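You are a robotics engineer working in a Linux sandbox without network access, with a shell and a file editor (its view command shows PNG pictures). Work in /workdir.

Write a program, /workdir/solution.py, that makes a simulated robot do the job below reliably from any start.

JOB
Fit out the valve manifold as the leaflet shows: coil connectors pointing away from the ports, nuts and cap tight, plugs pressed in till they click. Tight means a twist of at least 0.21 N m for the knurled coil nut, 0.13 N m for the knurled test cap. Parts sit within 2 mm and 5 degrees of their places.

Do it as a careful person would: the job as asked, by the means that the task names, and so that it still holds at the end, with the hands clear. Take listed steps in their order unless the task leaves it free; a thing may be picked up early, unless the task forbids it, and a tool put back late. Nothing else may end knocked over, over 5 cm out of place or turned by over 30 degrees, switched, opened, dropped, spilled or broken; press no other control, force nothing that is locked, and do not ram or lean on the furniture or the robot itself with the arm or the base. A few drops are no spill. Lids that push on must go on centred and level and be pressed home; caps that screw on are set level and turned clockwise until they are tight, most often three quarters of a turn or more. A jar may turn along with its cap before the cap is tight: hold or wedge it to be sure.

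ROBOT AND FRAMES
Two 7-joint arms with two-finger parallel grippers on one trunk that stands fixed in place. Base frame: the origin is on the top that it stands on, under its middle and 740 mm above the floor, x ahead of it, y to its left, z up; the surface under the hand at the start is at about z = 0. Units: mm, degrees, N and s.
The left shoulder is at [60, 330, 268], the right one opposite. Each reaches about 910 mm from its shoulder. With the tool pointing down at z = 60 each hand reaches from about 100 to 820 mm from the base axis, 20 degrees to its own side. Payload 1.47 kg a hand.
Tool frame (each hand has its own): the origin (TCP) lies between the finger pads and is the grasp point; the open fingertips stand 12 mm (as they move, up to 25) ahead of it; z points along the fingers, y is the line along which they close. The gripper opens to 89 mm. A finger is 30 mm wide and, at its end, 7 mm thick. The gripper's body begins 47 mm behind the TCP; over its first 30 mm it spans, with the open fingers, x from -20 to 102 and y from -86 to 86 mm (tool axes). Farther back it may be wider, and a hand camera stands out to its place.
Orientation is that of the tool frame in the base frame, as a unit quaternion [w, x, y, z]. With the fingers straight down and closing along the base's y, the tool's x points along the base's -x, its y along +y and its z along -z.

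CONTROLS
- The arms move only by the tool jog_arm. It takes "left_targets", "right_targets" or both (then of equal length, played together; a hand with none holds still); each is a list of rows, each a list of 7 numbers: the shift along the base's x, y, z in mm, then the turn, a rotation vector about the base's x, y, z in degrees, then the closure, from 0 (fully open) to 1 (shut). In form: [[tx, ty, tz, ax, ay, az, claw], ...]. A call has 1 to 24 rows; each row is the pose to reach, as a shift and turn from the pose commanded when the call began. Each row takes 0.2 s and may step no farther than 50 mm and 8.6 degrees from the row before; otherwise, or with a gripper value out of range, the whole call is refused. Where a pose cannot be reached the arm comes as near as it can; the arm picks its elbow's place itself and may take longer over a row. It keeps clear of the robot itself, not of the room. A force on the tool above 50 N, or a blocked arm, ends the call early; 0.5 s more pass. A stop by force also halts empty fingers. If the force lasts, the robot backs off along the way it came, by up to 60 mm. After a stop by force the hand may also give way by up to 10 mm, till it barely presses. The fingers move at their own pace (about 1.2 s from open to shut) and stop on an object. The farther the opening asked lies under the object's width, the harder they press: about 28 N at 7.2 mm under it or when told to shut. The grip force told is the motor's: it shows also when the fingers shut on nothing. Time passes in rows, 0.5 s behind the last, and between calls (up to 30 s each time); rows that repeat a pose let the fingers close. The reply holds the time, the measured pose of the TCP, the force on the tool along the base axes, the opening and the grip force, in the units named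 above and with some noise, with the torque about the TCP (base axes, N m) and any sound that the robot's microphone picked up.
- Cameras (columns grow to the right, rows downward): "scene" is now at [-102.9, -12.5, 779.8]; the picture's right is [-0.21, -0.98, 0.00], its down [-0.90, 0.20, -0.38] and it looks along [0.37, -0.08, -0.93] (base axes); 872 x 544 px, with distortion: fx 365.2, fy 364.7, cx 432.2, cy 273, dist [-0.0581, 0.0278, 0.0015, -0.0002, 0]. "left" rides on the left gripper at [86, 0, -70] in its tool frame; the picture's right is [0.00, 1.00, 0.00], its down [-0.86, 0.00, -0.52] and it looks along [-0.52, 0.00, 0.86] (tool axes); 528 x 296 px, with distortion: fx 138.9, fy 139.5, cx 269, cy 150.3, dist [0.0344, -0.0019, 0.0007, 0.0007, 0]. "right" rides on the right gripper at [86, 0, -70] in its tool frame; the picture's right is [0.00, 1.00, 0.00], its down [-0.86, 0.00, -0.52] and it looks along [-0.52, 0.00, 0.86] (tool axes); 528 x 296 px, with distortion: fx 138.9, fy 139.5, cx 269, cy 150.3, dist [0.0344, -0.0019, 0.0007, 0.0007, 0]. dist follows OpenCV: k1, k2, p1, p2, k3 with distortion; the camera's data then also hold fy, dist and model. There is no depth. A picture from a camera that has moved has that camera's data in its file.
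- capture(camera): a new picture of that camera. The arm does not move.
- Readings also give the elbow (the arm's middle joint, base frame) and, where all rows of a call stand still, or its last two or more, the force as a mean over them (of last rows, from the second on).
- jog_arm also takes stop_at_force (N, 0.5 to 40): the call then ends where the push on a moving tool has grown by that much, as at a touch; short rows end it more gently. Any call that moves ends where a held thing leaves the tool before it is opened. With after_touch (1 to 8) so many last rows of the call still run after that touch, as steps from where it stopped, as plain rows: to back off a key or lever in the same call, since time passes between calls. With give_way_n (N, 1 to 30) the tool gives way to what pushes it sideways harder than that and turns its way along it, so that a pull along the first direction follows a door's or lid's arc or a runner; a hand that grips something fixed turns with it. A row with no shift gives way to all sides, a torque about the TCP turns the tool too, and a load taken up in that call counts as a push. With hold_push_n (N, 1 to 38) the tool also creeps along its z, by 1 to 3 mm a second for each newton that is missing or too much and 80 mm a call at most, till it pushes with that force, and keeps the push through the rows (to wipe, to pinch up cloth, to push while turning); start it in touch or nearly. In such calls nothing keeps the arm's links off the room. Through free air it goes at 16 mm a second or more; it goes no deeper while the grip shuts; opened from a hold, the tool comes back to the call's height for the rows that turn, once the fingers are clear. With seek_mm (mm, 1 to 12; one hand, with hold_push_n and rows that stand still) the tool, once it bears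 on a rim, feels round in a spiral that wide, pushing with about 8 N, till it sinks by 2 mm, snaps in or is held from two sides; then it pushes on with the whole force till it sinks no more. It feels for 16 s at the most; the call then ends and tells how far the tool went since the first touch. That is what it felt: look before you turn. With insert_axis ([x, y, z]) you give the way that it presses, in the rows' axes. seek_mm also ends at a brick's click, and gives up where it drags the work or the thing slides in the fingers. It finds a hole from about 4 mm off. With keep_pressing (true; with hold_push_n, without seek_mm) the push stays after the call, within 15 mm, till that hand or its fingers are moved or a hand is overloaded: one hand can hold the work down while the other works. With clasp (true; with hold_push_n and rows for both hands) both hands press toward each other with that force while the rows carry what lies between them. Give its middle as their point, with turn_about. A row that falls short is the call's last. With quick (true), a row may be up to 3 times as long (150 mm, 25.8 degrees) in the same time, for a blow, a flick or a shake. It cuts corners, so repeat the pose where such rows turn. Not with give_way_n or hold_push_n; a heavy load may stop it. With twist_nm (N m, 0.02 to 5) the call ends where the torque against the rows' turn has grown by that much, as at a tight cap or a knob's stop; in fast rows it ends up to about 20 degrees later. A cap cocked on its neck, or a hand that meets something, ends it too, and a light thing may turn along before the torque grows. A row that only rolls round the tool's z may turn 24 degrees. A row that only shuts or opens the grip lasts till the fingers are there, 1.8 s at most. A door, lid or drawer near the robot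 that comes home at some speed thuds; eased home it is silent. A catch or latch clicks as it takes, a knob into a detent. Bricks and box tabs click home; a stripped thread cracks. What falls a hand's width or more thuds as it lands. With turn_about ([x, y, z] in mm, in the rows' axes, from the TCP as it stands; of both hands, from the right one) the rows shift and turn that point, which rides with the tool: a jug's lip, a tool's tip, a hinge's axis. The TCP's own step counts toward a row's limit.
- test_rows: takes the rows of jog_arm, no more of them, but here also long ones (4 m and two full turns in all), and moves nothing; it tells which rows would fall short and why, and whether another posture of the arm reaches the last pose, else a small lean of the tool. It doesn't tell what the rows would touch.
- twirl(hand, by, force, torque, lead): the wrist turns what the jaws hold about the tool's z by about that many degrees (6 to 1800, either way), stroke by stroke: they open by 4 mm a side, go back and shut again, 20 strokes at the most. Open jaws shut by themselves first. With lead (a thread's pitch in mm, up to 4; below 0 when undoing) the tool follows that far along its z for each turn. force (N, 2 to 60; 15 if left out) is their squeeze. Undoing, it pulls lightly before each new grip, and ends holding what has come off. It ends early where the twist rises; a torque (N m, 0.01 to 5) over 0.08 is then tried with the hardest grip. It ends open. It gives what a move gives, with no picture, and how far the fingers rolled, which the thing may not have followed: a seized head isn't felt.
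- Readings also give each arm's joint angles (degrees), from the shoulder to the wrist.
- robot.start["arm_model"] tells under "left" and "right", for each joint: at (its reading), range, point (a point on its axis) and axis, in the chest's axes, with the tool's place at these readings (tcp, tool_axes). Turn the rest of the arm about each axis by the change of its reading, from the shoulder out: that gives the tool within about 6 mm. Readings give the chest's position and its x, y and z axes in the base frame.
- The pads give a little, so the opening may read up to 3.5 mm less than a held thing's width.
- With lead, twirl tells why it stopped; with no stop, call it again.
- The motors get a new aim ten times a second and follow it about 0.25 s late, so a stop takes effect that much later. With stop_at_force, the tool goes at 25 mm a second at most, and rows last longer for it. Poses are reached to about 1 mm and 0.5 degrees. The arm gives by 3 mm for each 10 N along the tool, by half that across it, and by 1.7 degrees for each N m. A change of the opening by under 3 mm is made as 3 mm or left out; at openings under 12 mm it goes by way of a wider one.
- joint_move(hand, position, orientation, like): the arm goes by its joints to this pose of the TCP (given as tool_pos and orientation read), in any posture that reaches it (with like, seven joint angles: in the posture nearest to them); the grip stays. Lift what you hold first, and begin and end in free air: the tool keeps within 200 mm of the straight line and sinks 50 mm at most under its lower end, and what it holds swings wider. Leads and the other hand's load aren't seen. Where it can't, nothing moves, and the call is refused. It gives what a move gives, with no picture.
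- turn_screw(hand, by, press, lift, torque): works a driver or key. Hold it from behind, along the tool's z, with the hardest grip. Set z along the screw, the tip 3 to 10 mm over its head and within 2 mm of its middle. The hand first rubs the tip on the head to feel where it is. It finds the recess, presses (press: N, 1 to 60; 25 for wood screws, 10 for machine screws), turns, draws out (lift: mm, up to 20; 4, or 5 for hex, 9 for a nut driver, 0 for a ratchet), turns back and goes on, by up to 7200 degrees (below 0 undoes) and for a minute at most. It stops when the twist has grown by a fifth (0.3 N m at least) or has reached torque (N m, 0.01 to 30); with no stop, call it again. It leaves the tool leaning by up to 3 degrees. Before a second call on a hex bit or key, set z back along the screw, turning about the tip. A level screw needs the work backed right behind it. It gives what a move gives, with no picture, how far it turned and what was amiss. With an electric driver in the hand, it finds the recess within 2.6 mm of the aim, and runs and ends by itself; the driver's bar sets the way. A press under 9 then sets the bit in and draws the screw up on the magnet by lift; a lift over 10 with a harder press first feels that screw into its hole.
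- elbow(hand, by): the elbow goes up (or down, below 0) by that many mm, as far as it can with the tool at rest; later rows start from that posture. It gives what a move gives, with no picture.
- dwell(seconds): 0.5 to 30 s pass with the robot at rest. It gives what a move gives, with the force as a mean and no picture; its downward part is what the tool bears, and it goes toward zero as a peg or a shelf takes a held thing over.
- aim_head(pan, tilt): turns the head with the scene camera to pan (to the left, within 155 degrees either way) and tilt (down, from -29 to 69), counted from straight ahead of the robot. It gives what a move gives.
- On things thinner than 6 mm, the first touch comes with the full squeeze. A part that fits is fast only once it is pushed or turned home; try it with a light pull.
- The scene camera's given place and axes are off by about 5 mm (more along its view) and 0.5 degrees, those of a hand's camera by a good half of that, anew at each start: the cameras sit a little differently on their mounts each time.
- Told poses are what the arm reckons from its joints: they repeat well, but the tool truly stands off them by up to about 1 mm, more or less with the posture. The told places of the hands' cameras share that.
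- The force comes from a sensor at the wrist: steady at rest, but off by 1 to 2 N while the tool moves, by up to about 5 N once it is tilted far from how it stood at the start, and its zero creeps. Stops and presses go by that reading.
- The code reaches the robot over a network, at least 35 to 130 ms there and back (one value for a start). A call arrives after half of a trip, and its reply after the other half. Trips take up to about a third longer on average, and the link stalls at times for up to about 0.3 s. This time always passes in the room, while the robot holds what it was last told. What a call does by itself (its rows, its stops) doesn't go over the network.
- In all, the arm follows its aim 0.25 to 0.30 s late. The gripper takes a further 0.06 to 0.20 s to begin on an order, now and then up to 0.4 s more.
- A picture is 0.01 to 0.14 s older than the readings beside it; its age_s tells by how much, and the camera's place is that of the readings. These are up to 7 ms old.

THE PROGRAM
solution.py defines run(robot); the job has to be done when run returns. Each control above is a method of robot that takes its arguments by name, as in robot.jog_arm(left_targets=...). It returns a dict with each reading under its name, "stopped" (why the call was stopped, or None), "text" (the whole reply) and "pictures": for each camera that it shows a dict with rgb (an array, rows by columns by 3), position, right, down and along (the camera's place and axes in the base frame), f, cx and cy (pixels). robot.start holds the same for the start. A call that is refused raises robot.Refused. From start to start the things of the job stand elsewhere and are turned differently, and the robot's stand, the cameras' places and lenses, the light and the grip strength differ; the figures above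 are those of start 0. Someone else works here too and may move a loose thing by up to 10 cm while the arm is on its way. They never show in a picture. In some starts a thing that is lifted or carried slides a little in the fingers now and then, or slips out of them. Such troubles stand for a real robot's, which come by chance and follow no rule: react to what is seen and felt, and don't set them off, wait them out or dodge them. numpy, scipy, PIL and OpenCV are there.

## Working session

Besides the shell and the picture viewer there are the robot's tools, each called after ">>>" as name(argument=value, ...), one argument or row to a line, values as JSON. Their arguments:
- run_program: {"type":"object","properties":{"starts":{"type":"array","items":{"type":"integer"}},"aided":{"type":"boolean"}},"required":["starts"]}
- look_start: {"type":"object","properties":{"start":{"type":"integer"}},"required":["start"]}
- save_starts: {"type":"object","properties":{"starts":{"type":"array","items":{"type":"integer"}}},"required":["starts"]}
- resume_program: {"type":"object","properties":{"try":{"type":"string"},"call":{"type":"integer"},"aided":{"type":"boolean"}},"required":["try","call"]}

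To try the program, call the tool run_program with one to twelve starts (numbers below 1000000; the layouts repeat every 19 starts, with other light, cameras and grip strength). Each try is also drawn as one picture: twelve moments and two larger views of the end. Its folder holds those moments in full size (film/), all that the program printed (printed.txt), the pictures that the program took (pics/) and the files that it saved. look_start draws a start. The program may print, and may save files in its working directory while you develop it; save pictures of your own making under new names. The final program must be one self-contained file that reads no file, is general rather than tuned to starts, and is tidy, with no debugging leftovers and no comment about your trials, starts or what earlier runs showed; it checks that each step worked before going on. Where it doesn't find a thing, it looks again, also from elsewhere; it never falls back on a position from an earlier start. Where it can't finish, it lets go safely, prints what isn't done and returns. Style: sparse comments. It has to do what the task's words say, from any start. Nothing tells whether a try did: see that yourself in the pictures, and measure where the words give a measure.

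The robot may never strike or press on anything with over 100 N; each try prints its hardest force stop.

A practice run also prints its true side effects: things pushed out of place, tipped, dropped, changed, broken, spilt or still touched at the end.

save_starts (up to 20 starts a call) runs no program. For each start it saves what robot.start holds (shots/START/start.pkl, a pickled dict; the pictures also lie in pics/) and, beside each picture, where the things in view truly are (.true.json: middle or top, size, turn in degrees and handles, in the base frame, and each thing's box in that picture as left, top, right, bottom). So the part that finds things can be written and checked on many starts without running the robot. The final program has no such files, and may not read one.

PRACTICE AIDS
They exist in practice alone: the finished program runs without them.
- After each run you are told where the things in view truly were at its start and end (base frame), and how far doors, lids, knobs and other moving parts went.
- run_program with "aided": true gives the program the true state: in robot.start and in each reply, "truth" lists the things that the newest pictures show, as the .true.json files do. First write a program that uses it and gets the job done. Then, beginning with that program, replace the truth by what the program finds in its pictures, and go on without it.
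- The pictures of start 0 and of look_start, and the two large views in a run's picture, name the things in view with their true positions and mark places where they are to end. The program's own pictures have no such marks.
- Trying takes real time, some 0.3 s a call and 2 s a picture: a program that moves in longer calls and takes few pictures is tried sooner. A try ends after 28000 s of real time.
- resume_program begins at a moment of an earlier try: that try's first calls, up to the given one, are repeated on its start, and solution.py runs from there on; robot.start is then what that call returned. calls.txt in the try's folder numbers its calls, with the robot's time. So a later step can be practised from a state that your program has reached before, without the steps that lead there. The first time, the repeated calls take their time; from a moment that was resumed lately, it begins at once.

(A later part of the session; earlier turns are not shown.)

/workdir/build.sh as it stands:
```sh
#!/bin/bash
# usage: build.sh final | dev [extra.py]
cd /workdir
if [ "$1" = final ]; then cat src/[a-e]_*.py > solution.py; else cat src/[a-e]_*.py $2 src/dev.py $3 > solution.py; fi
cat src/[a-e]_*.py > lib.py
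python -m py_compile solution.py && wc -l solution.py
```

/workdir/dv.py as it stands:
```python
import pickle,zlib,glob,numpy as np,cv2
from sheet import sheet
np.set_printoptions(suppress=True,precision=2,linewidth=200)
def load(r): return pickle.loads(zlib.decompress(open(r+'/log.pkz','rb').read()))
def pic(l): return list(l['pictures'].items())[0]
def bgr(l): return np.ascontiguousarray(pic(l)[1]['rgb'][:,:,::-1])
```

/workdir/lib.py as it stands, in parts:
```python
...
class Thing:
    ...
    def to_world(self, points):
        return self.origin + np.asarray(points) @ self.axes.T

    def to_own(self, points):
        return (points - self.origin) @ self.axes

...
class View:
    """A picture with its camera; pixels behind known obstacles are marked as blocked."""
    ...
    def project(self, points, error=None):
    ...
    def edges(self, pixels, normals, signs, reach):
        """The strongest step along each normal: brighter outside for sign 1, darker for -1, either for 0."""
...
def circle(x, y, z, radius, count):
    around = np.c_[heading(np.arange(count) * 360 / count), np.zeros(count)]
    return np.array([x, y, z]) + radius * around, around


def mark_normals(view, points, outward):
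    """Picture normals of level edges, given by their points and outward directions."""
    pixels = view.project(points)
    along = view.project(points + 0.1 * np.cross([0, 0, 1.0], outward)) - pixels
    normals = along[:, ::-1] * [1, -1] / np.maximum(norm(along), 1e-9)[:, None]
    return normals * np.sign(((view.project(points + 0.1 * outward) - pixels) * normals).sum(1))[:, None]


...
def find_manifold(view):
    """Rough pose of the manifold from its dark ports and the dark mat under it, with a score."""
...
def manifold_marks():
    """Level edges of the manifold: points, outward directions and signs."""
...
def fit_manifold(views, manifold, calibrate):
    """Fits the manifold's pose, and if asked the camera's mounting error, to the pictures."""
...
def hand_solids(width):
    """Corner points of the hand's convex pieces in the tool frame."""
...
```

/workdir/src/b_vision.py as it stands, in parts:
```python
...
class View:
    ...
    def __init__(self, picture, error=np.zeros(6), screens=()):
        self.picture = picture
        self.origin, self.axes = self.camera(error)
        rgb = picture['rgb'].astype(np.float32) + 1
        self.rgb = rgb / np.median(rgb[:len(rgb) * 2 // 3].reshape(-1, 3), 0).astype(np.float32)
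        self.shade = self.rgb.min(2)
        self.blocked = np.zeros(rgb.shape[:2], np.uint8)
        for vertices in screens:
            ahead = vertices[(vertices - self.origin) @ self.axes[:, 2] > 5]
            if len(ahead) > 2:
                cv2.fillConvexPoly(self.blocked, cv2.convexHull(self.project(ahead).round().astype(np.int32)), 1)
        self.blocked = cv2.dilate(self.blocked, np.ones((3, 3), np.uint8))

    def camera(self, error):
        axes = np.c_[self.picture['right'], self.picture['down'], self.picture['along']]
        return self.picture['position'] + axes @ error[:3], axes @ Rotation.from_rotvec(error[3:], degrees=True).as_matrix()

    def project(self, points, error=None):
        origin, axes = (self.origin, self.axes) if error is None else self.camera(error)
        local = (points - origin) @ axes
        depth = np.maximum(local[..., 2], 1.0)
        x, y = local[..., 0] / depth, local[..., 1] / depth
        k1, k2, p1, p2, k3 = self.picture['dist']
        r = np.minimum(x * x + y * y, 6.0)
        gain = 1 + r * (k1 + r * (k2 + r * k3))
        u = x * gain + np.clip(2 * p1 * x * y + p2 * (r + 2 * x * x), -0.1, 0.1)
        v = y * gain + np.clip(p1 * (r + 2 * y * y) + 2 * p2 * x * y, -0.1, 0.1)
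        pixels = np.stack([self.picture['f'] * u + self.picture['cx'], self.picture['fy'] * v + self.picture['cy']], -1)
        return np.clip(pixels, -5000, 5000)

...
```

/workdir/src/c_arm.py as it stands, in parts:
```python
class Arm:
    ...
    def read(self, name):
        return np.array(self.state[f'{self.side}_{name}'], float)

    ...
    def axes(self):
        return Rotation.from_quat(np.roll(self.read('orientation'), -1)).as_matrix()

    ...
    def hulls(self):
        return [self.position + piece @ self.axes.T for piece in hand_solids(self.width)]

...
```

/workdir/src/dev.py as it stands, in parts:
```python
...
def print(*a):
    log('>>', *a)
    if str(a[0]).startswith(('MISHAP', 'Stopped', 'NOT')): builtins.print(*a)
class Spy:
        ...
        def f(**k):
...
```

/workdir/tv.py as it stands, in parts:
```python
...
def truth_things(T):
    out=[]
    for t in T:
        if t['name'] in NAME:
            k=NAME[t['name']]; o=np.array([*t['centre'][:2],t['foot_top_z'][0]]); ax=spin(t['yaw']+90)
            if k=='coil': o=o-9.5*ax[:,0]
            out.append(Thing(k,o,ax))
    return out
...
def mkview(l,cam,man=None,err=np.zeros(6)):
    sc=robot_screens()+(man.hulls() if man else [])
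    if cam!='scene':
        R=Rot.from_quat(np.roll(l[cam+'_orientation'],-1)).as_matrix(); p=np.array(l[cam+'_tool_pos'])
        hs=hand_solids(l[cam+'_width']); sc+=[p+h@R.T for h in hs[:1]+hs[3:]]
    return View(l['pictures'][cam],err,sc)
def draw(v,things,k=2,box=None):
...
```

View /workdir/runs/018_start0/film.png

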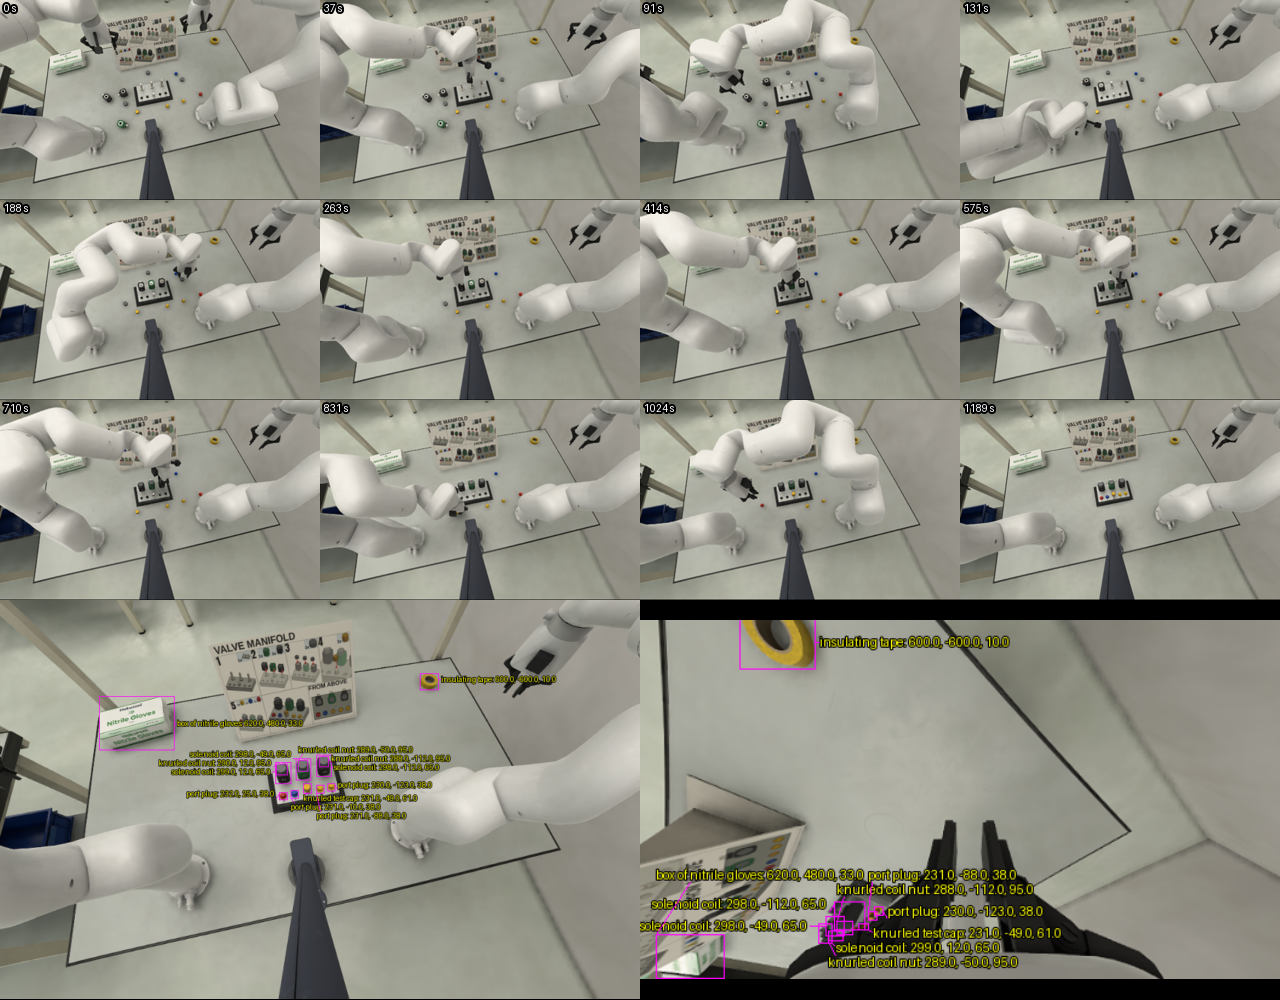

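```bash
cd /workdir; f=runs/018_start0/out.txt; sh() { sed -E 's/ q \[[^]]*\]//; s/stopped in row ([0-9]+) \((left|right) hand\): the /STOP\1 /; s/ tilt -?0\.[0-9]//; s/ jog//' | cut -c1-150; }; n=$(grep -n 'touch \[ 0.1 -0.3  9.5' $f | cut -d: -f1); sed -n "$((n-1)),$((n+44))p" $f | sh; echo ......; n=$(grep -n 'touch \[ 1.5  0.2 10.9' $f | cut -d: -f1); sed -n "$((n-1)),$((n+160))p" $f | grep -E "twist|truth|>>" | sh
```

```text
#159 l t321 [290.3, -49.2, 124.6] yaw -98.6 F [0.2, 0.5, 0.2] Mz 0.0 w 27.7 {'stop_at_force': 6}  STOP2 force on the tool changed by as much as was as
>> touch [ 0.1 -0.3  9.5]
#160 l t326 [291.0, -50.4, 122.5] yaw 91.5 F [1.3, -0.8, -3.6] Mz -0.04 w 27.1    
#161 l t328 [291.0, -50.3, 122.5] yaw 91.5 F [2.31, -2.68, -7.98] Mz -0.04 w 27.1    
#162 l t329 [291.0, -50.4, 122.5] yaw 91.5 F [0.41, 0.32, -1.58] Mz -0.04 w 27.1    
#163 l t330 [291.1, -50.4, 122.5] yaw 91.5 F [0.57, -0.03, -0.51] Mz -0.01 w 34.6    
#164 l t332 [289.6, -48.7, 124.0] yaw -98.9 F [0.5, 0.0, -0.4] Mz -0.01 w 34.6    
#165 l t334 [291.1, -49.1, 124.2] yaw -98.8 F [2.37, -0.79, -0.54] Mz -0.01 w 28.1    
#166 l t339 [290.2, -49.6, 123.2] yaw -18.5 F [3.1, -1.3, -1.1] Mz 0.02 w 28.1 {'twist_nm': 0.08}   
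#167 l t340 [289.7, -49.2, 124.4] yaw -18.9 F [1.05, -0.09, -1.77] Mz -0.01 w 34.0    
#168 l t343 [290.0, -49.2, 122.4] yaw -98.6 F [0.0, 0.4, -0.7] Mz -0.01 w 34.0    
#169 l t345 [291.0, -49.6, 122.9] yaw -98.8 F [1.75, -0.17, -0.68] Mz -0.03 w 27.7    
#170 l t350 [290.8, -49.7, 121.7] yaw -18.6 F [3.9, -1.6, -0.6] Mz 0.01 w 27.7 {'twist_nm': 0.08}   
#171 l t351 [289.8, -49.4, 122.8] yaw -18.6 F [1.59, -0.18, -1.7] Mz 0.0 w 34.6    
#172 l t354 [290.5, -49.6, 122.1] yaw -98.7 F [0.5, 0.2, -0.9] Mz -0.02 w 34.6    
#173 l t356 [291.0, -49.7, 122.2] yaw -98.7 F [1.62, -0.05, -0.93] Mz 0.0 w 28.1    
#174 l t360 [291.0, -49.6, 121.3] yaw -18.9 F [1.9, -1.4, -3.1] Mz -0.02 w 28.1 {'twist_nm': 0.08}   
#175 l t362 [290.9, -49.6, 122.0] yaw -18.9 F [0.55, -0.15, -1.66] Mz -0.01 w 34.6    
#176 l t366 [289.9, -49.6, 121.1] yaw -98.8 F [0.4, 0.4, -0.6] Mz -0.02 w 34.6    
#177 l t367 [290.7, -49.6, 121.5] yaw -98.8 F [2.02, -0.35, -0.82] Mz -0.03 w 27.7    
#178 l t371 [290.7, -49.4, 120.5] yaw -19.1 F [3.7, -1.2, -0.7] Mz 0.02 w 27.7 {'twist_nm': 0.08}   
#179 l t373 [290.7, -49.4, 120.4] yaw -19.2 F [0.58, 0.44, -0.57] Mz -0.01 w 34.6    
#180 l t376 [289.2, -49.7, 121.2] yaw -98.5 F [0.5, -0.4, -0.9] Mz -0.02 w 34.6    
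#181 l t377 [291.0, -50.1, 121.4] yaw -98.4 F [3.02, -1.36, -0.88] Mz -0.03 w 28.1    
#182 l t382 [291.1, -49.7, 120.4] yaw -18.5 F [5.7, -3.0, -0.6] Mz 0.02 w 28.1 {'twist_nm': 0.08}   
#183 l t384 [291.0, -49.7, 120.3] yaw -18.9 F [0.89, -0.15, -0.56] Mz -0.01 w 34.0    
#184 l t387 [288.3, -48.9, 119.8] yaw -98.2 F [0.4, 0.2, -0.8] Mz -0.02 w 34.0    
#185 l t389 [291.1, -49.4, 120.1] yaw -98.0 F [4.19, -1.2, -1.15] Mz -0.02 w 27.7    
#186 l t392 [290.5, -49.4, 119.1] yaw -17.9 F [4.8, -3.3, -0.7] Mz 0.02 w 27.7 {'twist_nm': 0.08}   
#187 l t394 [290.5, -49.4, 119.1] yaw -17.9 F [0.29, -0.02, -0.44] Mz -0.01 w 34.6    
#188 l t398 [288.2, -49.8, 119.3] yaw -98.9 F [0.3, 0.1, -0.9] Mz -0.01 w 34.6    
#189 l t399 [291.1, -49.2, 119.5] yaw -98.9 F [3.61, -1.02, -1.09] Mz -0.04 w 27.7    
#190 l t404 [290.5, -49.4, 118.5] yaw -18.9 F [4.9, -2.9, -1.2] Mz -0.03 w 27.7 {'twist_nm': 0.08}   
#191 l t406 [290.5, -49.4, 118.4] yaw -18.9 F [0.52, 0.25, -1.03] Mz -0.01 w 34.6    
#192 l t410 [287.9, -49.6, 117.8] yaw -99.2 F [-0.2, 0.3, -0.9] Mz -0.02 w 34.6    
#193 l t411 [290.9, -49.6, 118.0] yaw -99.0 F [4.36, -2.16, -1.31] Mz -0.01 w 28.1    
#194 l t413 [289.7, -50.6, 118.1] yaw -145.3 F [-1.4, -2.2, -0.8] Mz -0.1 w 28.1 {'twist_nm': 0.08}  STOP5 torque grew by the amount asked; the comman
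#195 l t414 [291.0, -49.7, 117.9] yaw -145.3 F [-0.15, -0.47, -0.46] Mz -0.02 w 34.6    
#196 l t415 [289.9, -49.6, 117.1] yaw -98.8 F [0.6, -0.1, -0.7] Mz -0.01 w 34.6    
#197 l t416 [290.9, -49.8, 117.2] yaw -98.8 F [2.33, -0.46, -0.76] Mz 0.0 w 28.1    
#198 l t419 [290.9, -49.8, 117.1] yaw -114.2 F [2.3, -0.7, -0.3] Mz -0.28 w 28.1 {'twist_nm': 0.3}  STOP7 torque grew by the amount asked; the command
>> tight 2191.1030200926025 9.502161279345259 2.002161279345259
#199 l t420 [290.8, -49.8, 117.1] yaw -114.1 F [0.68, 0.08, -0.43] Mz -0.01 w 34.6    
#200 l t422 [290.6, -49.6, 174.6] yaw -114.1 F [0.36, 0.54, -0.35] Mz -0.02 w 34.6    
#201 capture left pic 38
   truth solenoid coil [300.0, -49.0, 65.0] rel [   9.4    0.6 -109.6] yaw -90.0 tilt 0 [43.0, 87.0]
......
>> touch [ 1.5  0.2 10.9]
#223 l t473 [290.7, -111.1, 124.0] yaw -22.4 F [3.5, -4.1, -1.1] Mz 0.02 w 28.1 {'twist_nm': 0.08}   
#227 l t484 [290.8, -111.2, 124.7] yaw -22.5 F [5.2, -3.0, -0.9] Mz 0.02 w 27.7 {'twist_nm': 0.08}   
#231 l t494 [290.6, -111.3, 123.4] yaw -22.3 F [7.9, -5.6, -0.4] Mz 0.01 w 27.7 {'twist_nm': 0.08}   
#235 l t505 [291.6, -111.7, 123.1] yaw -22.1 F [9.3, -3.8, -0.6] Mz 0.01 w 27.7 {'twist_nm': 0.08}   
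#239 l t518 [291.0, -111.2, 121.4] yaw -22.6 F [10.4, -4.6, -0.5] Mz 0.01 w 27.7 {'twist_nm': 0.08}   
#243 l t529 [291.5, -111.8, 120.6] yaw -22.5 tilt -1.0 F [14.2, -6.7, -0.3] Mz 0.01 w 27.7 {'twist_nm': 0.08}   
#247 l t540 [290.3, -111.3, 120.2] yaw -23.1 tilt -1.3 F [15.7, -6.2, -0.6] Mz 0.0 w 27.7 {'twist_nm': 0.08}   
#251 l t552 [290.3, -111.4, 119.1] yaw -22.4 tilt -1.5 F [18.6, -8.3, -0.3] Mz 0.0 w 27.7 {'twist_nm': 0.08}   
#255 l t563 [289.4, -111.0, 117.6] yaw -23.1 tilt -1.3 F [18.9, -8.3, -0.4] Mz 0.01 w 27.7 {'twist_nm': 0.08}   
#259 l t573 [290.8, -111.8, 116.5] yaw -22.5 tilt -1.6 F [20.1, -9.6, -1.6] Mz 0.01 w 27.7 {'twist_nm': 0.08}   
#263 l t583 [287.2, -112.0, 116.2] yaw -22.8 tilt -1.5 F [18.2, -10.5, -1.1] Mz 0.0 w 27.7 {'twist_nm': 0.08}   
#267 l t594 [286.4, -111.7, 114.7] yaw -23.0 F [14.8, -10.4, -2.1] Mz 0.01 w 27.1 {'twist_nm': 0.08}   
#271 l t605 [286.2, -111.2, 115.7] yaw -23.1 F [7.6, -9.1, -0.3] Mz 0.0 w 28.1 {'twist_nm': 0.08}   
#275 l t616 [286.4, -111.4, 113.9] yaw -23.2 F [5.6, -11.0, -2.2] Mz -0.01 w 27.7 {'twist_nm': 0.08}   
#279 l t626 [284.8, -110.6, 115.1] yaw -23.0 F [-0.2, -6.8, -0.6] Mz -0.03 w 27.7 {'twist_nm': 0.08}   
#283 l t638 [285.4, -111.0, 115.4] yaw -22.6 F [-11.6, 0.9, 0.0] Mz 0.0 w 27.7 {'twist_nm': 0.08}   
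#287 l t648 [286.5, -114.5, 115.1] yaw 64.2 F [-0.7, -0.6, -0.2] Mz -0.01 w 27.1 {'twist_nm': 0.08}  STOP11 torque grew by the amount asked; the comma
#291 l t658 [287.6, -112.3, 115.4] yaw 63.8 F [-3.2, -2.4, -0.4] Mz 0.01 w 28.1 {'twist_nm': 0.3}   
#295 l t668 [285.7, -111.2, 114.1] yaw -23.1 F [-11.8, 0.5, 0.4] Mz -0.05 w 27.7 {'twist_nm': 0.08}   
#299 l t679 [286.5, -111.7, 115.2] yaw -22.4 tilt 1.3 F [-14.9, 1.2, 1.9] Mz 0.0 w 27.7 {'twist_nm': 0.08}   
#303 l t690 [287.2, -111.7, 114.9] yaw -23.0 tilt 1.3 F [-19.3, 2.8, 3.6] Mz -0.01 w 27.7 {'twist_nm': 0.08}   
#307 l t700 [289.1, -114.0, 115.9] yaw 107.4 F [-0.1, 0.1, -0.4] Mz 0.0 w 27.7 {'twist_nm': 0.08}  STOP9 torque grew by the amount asked; the commande
#311 l t710 [289.0, -113.3, 115.6] yaw 107.0 F [-0.6, -5.3, -0.3] Mz -0.02 w 28.1 {'twist_nm': 0.3}   
#315 l t720 [285.8, -111.2, 114.1] yaw -23.2 F [-6.8, -2.1, -0.1] Mz -0.01 w 27.7 {'twist_nm': 0.08}   
#319 l t732 [285.4, -111.1, 114.9] yaw -22.0 F [-13.3, 1.9, 2.0] Mz 0.01 w 27.7 {'twist_nm': 0.08}   
#323 l t743 [285.8, -111.4, 115.1] yaw -22.9 tilt 1.0 F [-17.9, 1.8, 1.7] Mz 0.0 w 27.7 {'twist_nm': 0.08}   
#327 l t755 [288.1, -112.2, 115.6] yaw -22.5 tilt 1.1 F [-21.7, 2.8, 4.1] Mz 0.0 w 27.7 {'twist_nm': 0.08}   
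#331 l t765 [290.0, -114.3, 115.9] yaw 112.0 tilt -1.0 F [-0.8, -0.9, -0.2] Mz 0.01 w 27.7 {'twist_nm': 0.08}  STOP8 torque grew by the amount asked; 
#335 l t774 [289.5, -112.8, 115.5] yaw 111.7 F [0.2, -3.0, -0.7] Mz 0.01 w 28.1 {'twist_nm': 0.3}   
#339 l t783 [289.1, -112.5, 114.0] yaw -22.9 tilt -1.0 F [-3.7, 0.2, -0.7] Mz 0.0 w 27.7 {'twist_nm': 0.08}   
#343 l t793 [287.5, -111.7, 114.3] yaw -22.8 F [-3.0, -1.9, -0.6] Mz -0.02 w 28.1 {'twist_nm': 0.08}   
#347 l t803 [288.2, -112.8, 114.2] yaw 32.0 tilt -1.1 F [0.9, -0.9, -0.5] Mz -0.14 w 27.7 {'twist_nm': 0.08}  STOP12 torque grew by the amount asked; 
#351 l t810 [289.1, -111.8, 115.1] yaw 79.4 tilt -1.2 F [-0.6, 0.0, 0.3] Mz -0.29 w 28.1 {'twist_nm': 0.3}  STOP6 torque grew by the amount asked; the
>> tight 8074.5257222218115 10.903178850530225 0.003178850530218824
   truth solenoid coil [298.0, -112.0, 65.0] rel [   8.9   -0.1 -110.3] yaw -91.0 tilt 0 [43.0, 87.0]
   truth knurled coil nut [289.0, -112.0, 95.0] rel [ -0.1  -0.1 -80.3] yaw -103.0 tilt 0 [87.0, 103.0]
   truth knurled test cap [160.0, 66.0, 10.0] rel [   2.    -0.6 -164.6] yaw 12.0 tilt 0 [0.0, 19.0]
>> move cap yellow left 0.63 [158.6  66.3  28.  236.    0. ] [232.2 -49.2  79.3 292.    0. ] 98.0 True
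   truth knurled test cap [160.0, 66.0, 10.0] rel [  1.3  -0.7 -63.3] yaw 12.0 tilt 0 [0.0, 19.0]
>> hover cap yellow 0.7699571629845569 [158.1  66.6   0. ] 0.0 [-0.5  0.3  0. ]
>> held [-0.1  0.  27.6]
   truth knurled test cap [160.0, 66.0, 10.0] rel [  2.    0.  -17.6] yaw 13.0 tilt 0 [0.0, 19.0]
```

```bash
cd /workdir; cat > rv.py <<'E'
from tv import *
import re
def armpose(l,cam):
    return np.array(l[cam+'_tool_pos']),Rot.from_quat(np.roll(l[cam+'_orientation'],-1)).as_matrix()
def hview(l,err,things=()):
    cam=list(l['pictures'])[0]; p,R=armpose(l,cam); hs=hand_solids(l[cam+'_width'])
    return View(l['pictures'][cam],err[cam],[p+h@R.T for h in hs[:1]+hs[3:]]+[h for t in things for h in t.hulls()])
def calib(L):
    v=mkview(L[0],'scene'); m0=fit_manifold([v],find_manifold(v),False)[0]; err={}; Z={'left':np.zeros(6),'right':np.zeros(6)}
    for cam,ls in (('left',L[1:6]),('right',L[6:11])):
        m,err[cam]=fit_manifold([hview(l,Z) for l in ls],m0,True)
    return m,err
def near_things(l,man):
    cam=list(l['pictures'])[0]
    return [t for t in truth_things(l['truth']) if t.origin[2]>10]
E
cat > t12.py <<'E'
from rv import *
L=load(sys.argv[1]); m,err=calib(L); print(m.origin,m.yaw,err); ims=[]
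for i,l in enumerate(L[11:],11):
    cam=list(l['pictures'])[0]
    if cam=='scene': continue
    p,R=armpose(l,cam)
    if (np.abs(m.to_own(p))[:2]>[60,100]).any(): continue
    v=hview(l,err,near_things(l,m)); s,_=fit_manifold([v],m,False)
    print(i,cam,'z%.0f w%.0f'%(p[2],l[cam+'_width']),s.origin-m.origin,'%.1f'%s.yaw,s.score)
    if i in map(int,sys.argv[2:]):
        k=3; im=bgr(l).copy(); im[v.blocked>0]=im[v.blocked>0]*np.array([1,.8,.8]); im=cv2.resize(im,None,fx=k,fy=k,interpolation=cv2.INTER_CUBIC)
        pts,out,sg=manifold_marks(); W=m.to_world(pts); n=mark_normals(v,W,out@m.axes.T); f,g=v.edges(v.project(W),n,sg,3)
        for u in v.project(W): cv2.circle(im,tuple((u*k+1).round().astype(int).tolist()),1,(0,0,255),-1)
        for u in f[g]: cv2.circle(im,tuple((u*k+1).round().astype(int).tolist()),1,(0,255,0),-1)
        ims.append(im[100:800,300:1250])
if ims: cv2.imwrite('v/a.png',np.hstack(ims))
E
python t12.py runs/018_start0 16 31
```

```text
[264.68 -48.57   0.  ] -0.3928927489306806 {'left': array([-0.14, -1.14,  6.4 , -0.27,  0.23,  0.15]), 'right': array([-1.89,  1.84,  4.18,  0.13,  0.05,  0.06])}
17 right z158 w38 [ 2.73 -1.36  0.  ] -0.3 71.0
18 right z172 w46 [ 2.46 -1.47  0.  ] -0.2 95.0
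22 left z160 w38 [ 2.2  -2.46  0.  ] -0.9 51.0
23 left z173 w46 [ 2.34 -2.8   0.  ] -0.7 63.0
27 left z158 w38 [-1.92 -2.33  0.  ] -1.6 52.0
28 left z172 w46 [-3.68 -2.98  0.  ] -0.3 84.0
32 left z140 w27 [-2.22  0.61  0.  ] 0.7 49.0
33 left z175 w34 [1.58 1.29 0.  ] 0.1 67.0
37 left z139 w28 [-0.5  -0.16  0.  ] -0.4 31.0
38 left z175 w35 [-1.47 -0.46  0.  ] -1.2 40.0
42 left z139 w28 [-1.63 -0.18  0.  ] -1.9 40.0
43 left z175 w34 [-3.01 -2.71  0.  ] -1.4 75.0
47 left z106 w21 [-2.55  1.61  0.  ] 0.1 30.0
48 left z175 w29 [-2.05  2.96  0.  ] -0.3 68.0
56 right z87 w15 [ 0.04 -0.67  0.  ] -0.3 37.0
57 right z174 w18 [ 0.43 -0.86  0.  ] -0.4 68.0
61 right z86 w15 [-0.71 -2.12  0.  ] 1.1 13.0
62 right z175 w19 [ 0.36 -1.24  0.  ] -0.5 55.0
66 right z87 w15 [-1.99 -1.06  0.  ] 1.3 16.0
67 right z175 w18 [ 1.51 -2.37  0.  ] -1.3 57.0
71 right z90 w15 [-3.08  1.6   0.  ] -0.5 49.0
72 right z175 w18 [-2.73  1.78  0.  ] -0.3 50.0
```

```bash
cd /workdir; python t12.py runs/018_start0 18 28 >/dev/null
```

```text
(no output)
```

View /workdir/v/a.png

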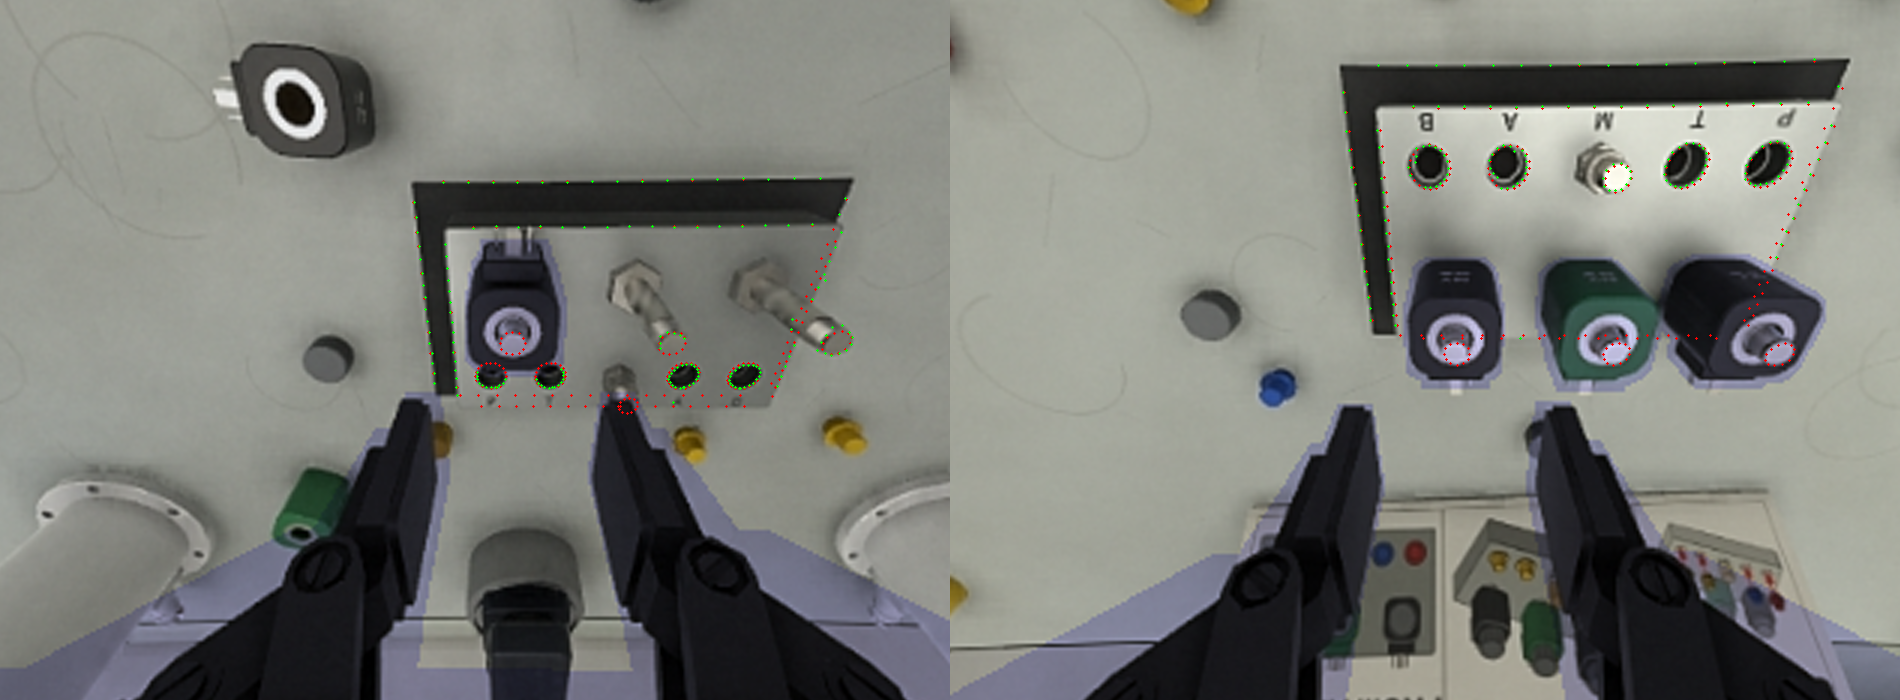

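```bash
cd /workdir; python - <<'E'
p='src/b_vision.py'; s=open(p).read()
s=s.replace("""        self.picture = picture
""","""        self.picture, self.error = picture, error
""")
s=s.replace("if error is None else self.camera(error)","if error is None else self.camera(self.error + error)")
open(p,'w').write(s)
E
./build.sh dev; python t12.py runs/018_start0; python t12.py runs/018_start7;  grep -E '^>>|real time' runs/018_start7/out.txt | grep -v -E 'held|seat' | cut -c1-130
```

```text
1244 solution.py
[264.68 -48.57   0.  ] -0.3928927489306806 {'left': array([-0.14, -1.14,  6.4 , -0.27,  0.23,  0.15]), 'right': array([-1.89,  1.84,  4.18,  0.13,  0.05,  0.06])}
17 right z158 w38 [0.07 0.04 0.  ] -0.3 88.0
18 right z172 w46 [-0.05  0.03  0.  ] -0.4 124.0
22 left z160 w38 [-0.12 -1.05  0.  ] -0.3 78.0
23 left z173 w46 [-0.31 -1.48  0.  ] -0.3 101.0
27 left z158 w38 [-0.48 -0.85  0.  ] -0.3 144.0
28 left z172 w46 [-0.36 -0.96  0.  ] -0.3 154.0
32 left z140 w27 [-0.84 -0.81  0.  ] -0.2 75.0
33 left z175 w34 [-0.4  -0.71  0.  ] -0.1 109.0
37 left z139 w28 [-0.85 -0.7   0.  ] -0.4 78.0
38 left z175 w35 [-1.01 -0.29  0.  ] -0.1 102.0
42 left z139 w28 [-0.64 -0.55  0.  ] -0.3 93.0
43 left z175 w34 [-2.18 -0.87  0.  ] -0.9 106.0
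47 left z106 w21 [-2.51 -0.73  0.  ] -1.2 50.0
48 left z175 w29 [-2.4  -0.52  0.  ] -1.0 90.0
56 right z87 w15 [-0.66 -0.37  0.  ] -0.3 45.0
57 right z174 w18 [-1.98  0.14  0.  ] -1.2 76.0
61 right z86 w15 [-0.26 -0.06  0.  ] -0.4 22.0
62 right z175 w19 [-1.53  0.11  0.  ] -1.1 73.0
66 right z87 w15 [0.14 0.4  0.  ] -0.3 18.0
67 right z175 w18 [-1.11 -0.01  0.  ] -1.0 64.0
71 right z90 w15 [-0.99 -0.56  0.  ] -0.7 45.0
72 right z175 w18 [-0.14 -0.21  0.  ] -0.3 51.0
[ 265.98 -148.75    0.  ] -0.06420190330202788 {'left': array([-0.18, -1.84, -8.15, -0.16,  0.09,  0.03]), 'right': array([ 0.28,  2.62,  3.27, -0.05,  0.21,  0.11])}
17 right z158 w38 [0.39 0.08 0.  ] 0.0 87.0
18 right z172 w46 [0.61 0.35 0.  ] -0.1 121.0
22 right z159 w38 [ 0.2  -0.36  0.  ] 0.0 78.0
23 right z172 w46 [ 0.37 -0.13  0.  ] 0.0 135.0
27 right z158 w38 [0.44 0.16 0.  ] -0.1 77.0
28 right z175 w46 [0.28 0.14 0.  ] -0.1 104.0
32 right z139 w28 [-0.4  0.2  0. ] -0.1 111.0
33 right z175 w34 [-0.09  0.36  0.  ] 0.0 127.0
37 right z140 w28 [-0.27  0.59  0.  ] -0.1 122.0
38 right z175 w34 [-0.28  0.97  0.  ] 0.1 117.0
42 right z140 w28 [-0.04  0.7   0.  ] 0.0 123.0
43 right z175 w35 [-0.14  0.84  0.  ] 0.1 121.0
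47 right z107 w22 [-0.24  1.02  0.  ] -0.1 73.0
48 right z175 w28 [-0.41  2.18  0.  ] 0.1 102.0
52 right z87 w15 [-0.07  2.35  0.  ] -0.0 48.0
53 right z175 w18 [-0.23  2.28  0.  ] -0.1 69.0
57 right z86 w15 [-0.26  3.05  0.  ] -0.0 34.0
58 right z175 w18 [-0.37  1.9   0.  ] -0.1 68.0
62 right z88 w15 [-0.19  0.2   0.  ] -0.1 24.0
63 right z175 w18 [-0.39  1.39  0.  ] -0.0 66.0
67 right z89 w15 [-0.53  1.42  0.  ] -0.1 24.0
68 right z175 w18 [-0.9   1.18  0.  ] -0.5 41.0
>> move coil grey right 0.01 [358.6 119.8  46.1 164.1   0. ] [291.6 -86.2  89.1 133.1   0. ] 0.0 True
>> hover coil grey 0.0 [357.2 123.9   0. ] 41.06376590396771 [-1.5  4.1  0. ]
>> MISHAP the part is not where it was seen
>> move coil grey right 0.01 [356.   41.3  46.1 167.    0. ] [291.6 -86.2  89.1 133.1   0. ] 0.0 True
>> hover coil grey 0.8001014925556545 [355.9  40.7   0. ] 39.99168394323934 [-0.  -0.6  0. ]
>> touch [ 1.3 -1.  40.8]
>> move coil green right 0.2 [442.6  71.1  46.1 222.3   0. ] [ 291.1 -148.2   89.1  141.4    0. ] 0.0 True
>> hover coil green 0.8012993800451514 [442.4  70.9   0. ] 92.7540224576366 [-0.2 -0.2  0. ]
>> touch [ 1.  -0.1 52.5]
>> move coil grey right 0.21 [ 80.9 -92.8  46.1  91.3   0. ] [ 290.6 -210.2   89.1  152.1    0. ] 0.0 True
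>> hover coil grey 0.7265362804116848 [ 81.1 -93.    0. ] -3.979508648887829 [ 0.1 -0.2  0. ]
>> touch [ 0.5 -1.1 52.4]
>> move nut grey right 0.28 [ 324.9 -537.5   27.8  236.     0. ] [291.6 -86.2 114.8 320.    0. ] 280.0 True
>> hover nut grey 0.7977554416062455 [ 324.3 -537.7    0. ] 0.0 [-0.7 -0.2  0. ]
>> touch [-0.2 -1.3  7.6]
>> NOT FAST
>> tight 2174.2650961085633 7.597560641428501 0.6975606414284954
>> move nut grey right 0.29 [ 387.6 -160.2   27.8  194.     0. ] [ 291.1 -148.2  114.8  320.     0. ] 280.0 True
>> hover nut grey 0.81119508388768 [ 387.6 -160.1    0. ] 0.0 [0. 0. 0.]
>> touch [-0.5 -1.1  7.8]
>> tight 2853.573464667733 7.8001183889657 1.0001183889657028
>> move nut grey right 0.67 [ 426.6 -259.5   27.8  320.     0. ] [ 290.6 -210.2  114.8  320.     0. ] 280.0 True
>> hover nut grey 0.8010054780330386 [ 426.7 -259.5    0. ] 0.0 [0.1 0.1 0. ]
>> touch [ 0.5 -0.8  7.5]
>> tight 2451.0366278797264 7.4994056741665105 0.19940567416651334
>> move cap yellow right 0.61 [332.  210.6  28.  180.    0. ] [ 233.1 -147.8   79.3  180.     0. ] 98.0 True
>> hover cap yellow 0.7481921835427063 [332. 210.   0.] 0.0 [-0.  -0.5  0. ]
>> touch [ 0.3  0.8 10.3]
>> NOT FAST
>> tight 3156.607634037321 10.29955377816654 -0.9004462218334623
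>> move plug red right 0.37 [ 161.1 -140.7   37.5  152.     0. ] [233.7 -73.8  63.5 152.    0. ] 0.0 True
>> hover plug red 0.7948645168651263 [ 161.4 -140.8    0. ] 0.0 [ 0.4 -0.1  0. ]
>> touch [-0.   0.9 -0.1]
>> move plug blue right 0.4 [ 387.4 -351.9   37.5  124.     0. ] [ 233.4 -108.8   63.5  124.     0. ] 0.0 True
>> hover plug blue 0.8044422520858243 [ 387.4 -352.4    0. ] 0.0 [-0.1 -0.5  0. ]
>> touch [-0.1  0.4  7.7]
>> move plug yellow right 0.39 [ 297.  -308.3   37.5  138.     0. ] [ 232.8 -186.8   63.5  138.     0. ] 0.0 True
>> hover plug yellow 0.6890300358612643 [ 296.4 -308.3    0. ] 0.0 [-0.5 -0.   0. ]
>> touch [-0.5  0.1  0. ]
>> MISHAP no hand has room to take the part to its place
>> move plug yellow right 1.5 [  61.3 -153.9   40.1  152.5  -12. ] [ 230.3 -219.2   66.1  277.   -12. ] 0.0 True
>> hover plug yellow 0.702761267657013 [  59.8 -156.5    0. ] 0.0 [0.1 0.3 0. ]
>> touch [ 0.  -0.1  8.4]
real time 2109
```

```bash
cd /workdir; cat > sh.sh <<'E'
#!/bin/bash
# sh.sh run pattern before after
grep -E -B$3 -A$4 -- "$2" runs/$1/out.txt | sed -E 's/ q \[[^]]*\]//; s/stopped in row ([0-9]+) \((left|right) hand\): the (force|torque).*/STOP\1 \3/; s/ tilt -?0\.[0-9]//; s/ jog//; s/, / /g; s/(knurled|solenoid|port) //' | cut -c1-${5:-150}
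E
chmod +x sh.sh; ./sh.sh 018_start7 'NOT FAST' 5 6; ./sh.sh 018_start0 'NOT FAST' 5 9;  ./sh.sh 018_start7 'touch \[ 1.  -0.1 52.5' 4 6 260; ./sh.sh 018_start7 'touch \[-0.1  0.4  7.7|touch \[-0.5  0.1  0. ' 1 9 260; ./sh.sh 018_start7 'no hand' 12 5 230
```

```text
#110 r t205 [291.6 -87.5 122.2] yaw 6.4 F [0.2 -0.7 0.9] Mz -0.01 w 28.1 {'stop_at_force': 6}  STOP2 force
>> touch [-0.2 -1.3  7.6]
#111 r t210 [290.7 -87.7 121.4] yaw -163.3 F [0.0 -4.8 1.8] Mz 0.04 w 28.1    
#112 r t212 [290.7 -87.7 121.4] yaw -163.3 F [1.84 -2.85 -2.89] Mz 0.03 w 28.1    
#113 r t213 [290.7 -87.7 121.4] yaw -163.3 F [0.06 -4.8 2.05] Mz 0.02 w 28.1    
>> NOT FAST
#114 r t215 [290.7 -87.7 121.4] yaw -163.3 F [0.23 -0.64 0.27] Mz 0.02 w 34.0    
#115 r t218 [292.3 -85.2 121.5] yaw 6.4 F [0.1 -0.3 0.2] Mz 0.02 w 34.0    
#116 r t219 [292.8 -87.2 121.5] yaw 6.3 F [0.4 -4.02 1.72] Mz 0.01 w 27.5    
#117 r t223 [291.4 -86.1 120.1] yaw 86.2 F [-2.4 -2.8 0.2] Mz 0.04 w 27.5 {'twist_nm': 0.08}   
#118 r t224 [292.3 -85.2 121.7] yaw 86.2 F [-0.55 -1.13 -0.1] Mz 0.01 w 34.9    
#119 r t227 [291.5 -86.0 120.4] yaw 6.8 F [0.3 -0.4 0.2] Mz 0.01 w 34.9    
--
#317 r t658 [233.5 -146.9 90.2] yaw -133.7 F [0.3 -0.7 -0.4] Mz 0.03 w 21.9 {'stop_at_force': 6}  STOP2 force
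>> touch [ 0.3  0.8 10.3]
#318 r t661 [234.5 -147.7 91.3] yaw 128.0 F [1.8 -4.8 3.4] Mz 0.05 w 21.9    
#319 r t663 [233.7 -147.1 93.1] yaw 128.3 F [0.51 -0.55 -0.35] Mz 0.03 w 21.9    
#320 r t664 [233.8 -146.8 91.7] yaw 128.3 F [0.15 -0.81 2.06] Mz 0.02 w 21.9    
>> NOT FAST
#321 r t665 [233.8 -146.8 90.4] yaw 128.3 F [0.32 -0.67 0.85] Mz 0.02 w 28.7    
#322 r t667 [232.6 -147.9 90.1] yaw -133.6 F [0.4 -0.6 0.1] Mz 0.03 w 28.7    
#323 r t668 [233.3 -148.5 89.9] yaw -133.7 F [2.32 -2.44 0.31] Mz 0.02 w 21.6    
#324 r t671 [233.3 -149.0 89.5] yaw 128.6 F [2.3 -3.9 -0.3] Mz 0.05 w 21.6 {'twist_nm': 0.08}   
#325 r t672 [233.2 -149.0 89.5] yaw 128.6 F [0.41 -0.55 -0.14] Mz 0.03 w 28.1    
#326 r t674 [232.4 -146.3 89.5] yaw -133.6 F [0.4 -0.6 0.1] Mz 0.01 w 28.1    
#368 l t840 [232.6 -49.7 93.6] yaw -133.5 F [0.1 -0.5 0.4] Mz -0.02 w 21.4 {'stop_at_force': 6}  STOP2 force
>> touch [ 0.4 -0.5 14.7]
#369 l t843 [231.8 -49.7 93.0] yaw 128.4 F [-1.5 0.7 3.2] Mz -0.02 w 21.4    
#370 l t844 [232.0 -49.5 96.1] yaw 128.6 F [-0.2 -0.37 -0.75] Mz -0.03 w 21.4    
#371 l t846 [231.9 -49.6 93.6] yaw 128.6 F [-0.13 -0.23 -0.73] Mz -0.01 w 21.4    
>> NOT FAST
#372 l t847 [231.9 -49.6 93.7] yaw 128.6 F [-0.14 -0.2 -0.41] Mz -0.02 w 28.7    
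#373 l t849 [232.7 -49.7 92.8] yaw -133.5 F [0.0 -0.6 -0.3] Mz -0.02 w 28.7    
#374 l t850 [232.1 -49.0 92.5] yaw -133.6 F [-1.16 0.31 -0.13] Mz -0.03 w 22.1    
#375 l t852 [232.0 -50.6 91.8] yaw 128.0 F [-0.7 -4.0 -0.4] Mz -0.01 w 22.1 {'twist_nm': 0.08}   
#376 l t854 [232.3 -49.2 92.9] yaw 128.5 F [-0.5 -1.05 -1.63] Mz -0.02 w 28.1    
#377 l t856 [232.1 -48.7 92.7] yaw -133.5 F [0.0 -0.4 -0.9] Mz -0.02 w 28.1    
#378 l t857 [232.2 -48.8 92.6] yaw -133.5 F [0.23 -0.61 -0.68] Mz 0.0 w 21.4    
#379 l t859 [232.0 -50.3 92.1] yaw 127.9 F [0.8 -4.1 -0.8] Mz 0.01 w 21.4 {'twist_nm': 0.08}   
#380 l t861 [232.0 -50.3 92.0] yaw 127.8 F [0.32 -0.18 -0.53] Mz -0.03 w 28.1    
#70 capture right pic 22
   truth coil [299.0 -149.0 134.0] rel [  8.2  -1.1 -24.6] yaw -92.0 tilt 0 [112.0 156.0]
>> seat 75.0 [4.9 0.8 0. ] 0.45423592494611065
#71 r t139 [292.0 -148.3 142.0] yaw 179.5 F [0.3 -0.1 -2.1] Mz 0.01 w 38.1 {'stop_at_force': 10}  STOP2 force
>> touch [ 1.  -0.1 52.5]
#72 r t144 [291.8 -150.0 89.4] yaw 179.7 F [0.2 -1.11 1.04] Mz 0.01 w 38.1 {'hold_push_n': 10 'seek_mm': 5 'insert_axis': [0 0 -1]}  stopped in row 3 (right hand): it sank and bears again or is held from two sides; the commanded pos 
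#73 r t145 [291.8 -150.1 89.6] yaw 179.7 F [0.72 0.16 -1.88] Mz 0.01 w 38.1    
#74 r t146 [292.3 -149.7 89.3] yaw 179.7 F [-1.26 -1.24 4.41] Mz 0.0 w 38.1 {'stop_at_force': 10}   
#75 r t148 [292.1 -149.8 89.5] yaw 179.7 F [0.33 -0.31 -0.03] Mz 0.01 w 45.6    
#76 r t149 [291.6 -150.3 172.0] yaw 179.7 F [-0.17 -0.66 0.61] Mz 0.01 w 45.6    
#77 capture right pic 23
#500 r t984 [233.4 -108.4 70.8] yaw 175.8 F [-0.6 -1.1 1.1] Mz 0.04 w 14.8 {'stop_at_force': 6}  STOP2 force
>> touch [-0.1  0.4  7.7]
#501 r t987 [232.4 -108.6 63.1] yaw 175.8 F [-2.29 -1.98 6.4] Mz 0.04 w 14.8 {'hold_push_n': 10 'seek_mm': 5 'insert_axis': [0 0 -1]} snap stopped in row 3 (right hand): it sank and bears again or is held from two sides; the commanded pos 
#502 r t988 [232.4 -108.7 63.1] yaw 175.8 F [2.28 1.44 -5.49] Mz 0.04 w 14.8    
#503 r t990 [232.5 -108.6 63.1] yaw 175.8 F [-0.45 -1.6 3.08] Mz 0.04 w 14.8    
#504 r t991 [232.5 -108.6 63.1] yaw 175.6 F [-3.24 -4.86 12.24] Mz 0.04 w 14.8    
#505 r t993 [232.5 -108.5 63.1] yaw 175.5 F [-5.79 -7.89 21.04] Mz 0.02 w 14.8    
#506 r t994 [232.5 -108.6 63.1] yaw 175.6 F [1.03 -0.01 -2.08] Mz 0.02 w 14.8    
#507 r t995 [232.9 -108.4 64.3] yaw 175.6 F [0.52 -0.44 -0.88] Mz 0.03 w 17.7    
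#508 r t997 [232.6 -108.8 174.7] yaw 175.6 F [0.01 -0.9 0.44] Mz 0.03 w 17.7    
#509 capture right pic 58
--
#523 r t1022 [232.7 -186.7 63.8] yaw 177.6 F [-0.6 1.0 -1.2] Mz 0.03 w 14.8 {'stop_at_force': 6} snap STOP3 force
>> touch [-0.5  0.1  0. ]
#524 r t1024 [232.7 -186.7 63.8] yaw 177.6 F [-2.56 -2.52 6.16] Mz 0.02 w 14.8    
#525 r t1025 [232.8 -186.6 63.8] yaw 177.6 F [-5.81 -5.68 15.6] Mz 0.03 w 14.8    
#526 r t1027 [233.0 -186.7 62.9] yaw 177.5 F [-7.46 -7.9 21.74] Mz 0.02 w 14.8    
#527 r t1028 [233.2 -186.7 62.6] yaw 177.6 F [-11.4 -10.34 31.14] Mz 0.02 w 14.8    
#528 r t1030 [232.9 -186.8 62.6] yaw 177.6 F [3.55 0.28 -3.89] Mz 0.02 w 14.8    
#529 r t1031 [232.9 -186.8 62.6] yaw 177.5 F [2.04 1.3 -6.01] Mz 0.01 w 14.8    
#530 r t1032 [233.0 -186.8 62.6] yaw 177.6 F [-0.02 -0.75 -0.11] Mz 0.03 w 14.8    
#531 r t1033 [233.0 -186.8 62.7] yaw 177.6 F [0.23 -0.79 0.12] Mz 0.04 w 17.7    
#532 r t1035 [232.6 -187.7 174.6] yaw 177.6 F [-0.18 -1.12 0.2] Mz 0.04 w 17.7    
#537 test l left: row 19 20 21 22 23 24 (row 19: meet the other arm; short by 27.0 mm and 3.0 degrees; another posture of the arm reaches the last pose)
#538 test l left: row 20 21 22 23 24 (row 20: meet the other arm; short by 71.0 mm and 8.0 degrees; another posture of the arm reaches the last pose)
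#539 test l left: row 19 20 21 22 23 24 (row 19: meet the other arm; short by 4.0; no clear posture reaches the last pose from here; it does with the tool turned by [6.0 -14.0 0.0] degrees about the base axes)
#540 test l left: row 21 22 23 24 (row 21: meet the other arm; short by 14.0 mm and 1.0 degrees; another posture of the arm reaches the last pose)
#541 test l left: row 20 21 22 23 24 (row 20: meet the other arm; short by 33.0 mm and 4.0 degrees; another posture of the arm reaches the last pose)
#542 test l left: row 19 20 21 22 23 24 (row 19: meet the other arm; short by 42.0 mm and 5.0 degrees; another posture of the arm reaches the last pose)
#543 test l left: row 20 21 22 23 24 (row 20: meet the other arm; short by 90.0 mm and 10.0 degrees; another posture of the arm reaches the last pose)
#544 test l left: row 21 22 23 24 (row 21: meet the other arm; short by 41.0 mm and 4.0 degrees; no clear posture reaches the last pose from here; it does with the tool turned by [-10.0 12.0 0.0] degrees about the base axes)
#545 test l left: row 20 21 22 23 24 (row 20: meet the other arm; short by 35.0 mm and 4.0 degrees; another posture of the arm reaches the last pose)
#546 test l left: row 20 21 22 23 24 (row 20: meet the other arm; short by 22.0 mm and 2.0 degrees; another posture of the arm reaches the last pose)
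#547 test l left: row 20 21 22 23 24 (row 20: meet the other arm; short by 37.0 mm and 4.0 degrees; no clear posture reaches the last pose from here; it does with the tool turned by [-11.0 -11.0 0.0] degrees about the base axes)
#548 test l left: row 18 19 20 21 22 23 24 (row 18: meet the other arm; short by 14.0 mm and 2.0 degrees; another posture of the arm reaches the last pose)
>> MISHAP no hand has room to take the part to its place
#549 test l left: row 20 21 22 23 24 (row 20: meet the other arm; short by 38.0 mm and 4.0 degrees; another posture of the arm reaches the last pose)
#550 test l left: row 19 20 21 22 23 24 (row 19: meet the other arm; short by 37.0 mm and 4.0 degrees; another posture of the arm reaches the last pose)
#551 test l left: row 21 22 23 (row 21: meet the other arm; short by 4.0; another posture of the arm reaches the last pose)
#552 test r every row is in reach
#553 test r every row is in reach
```

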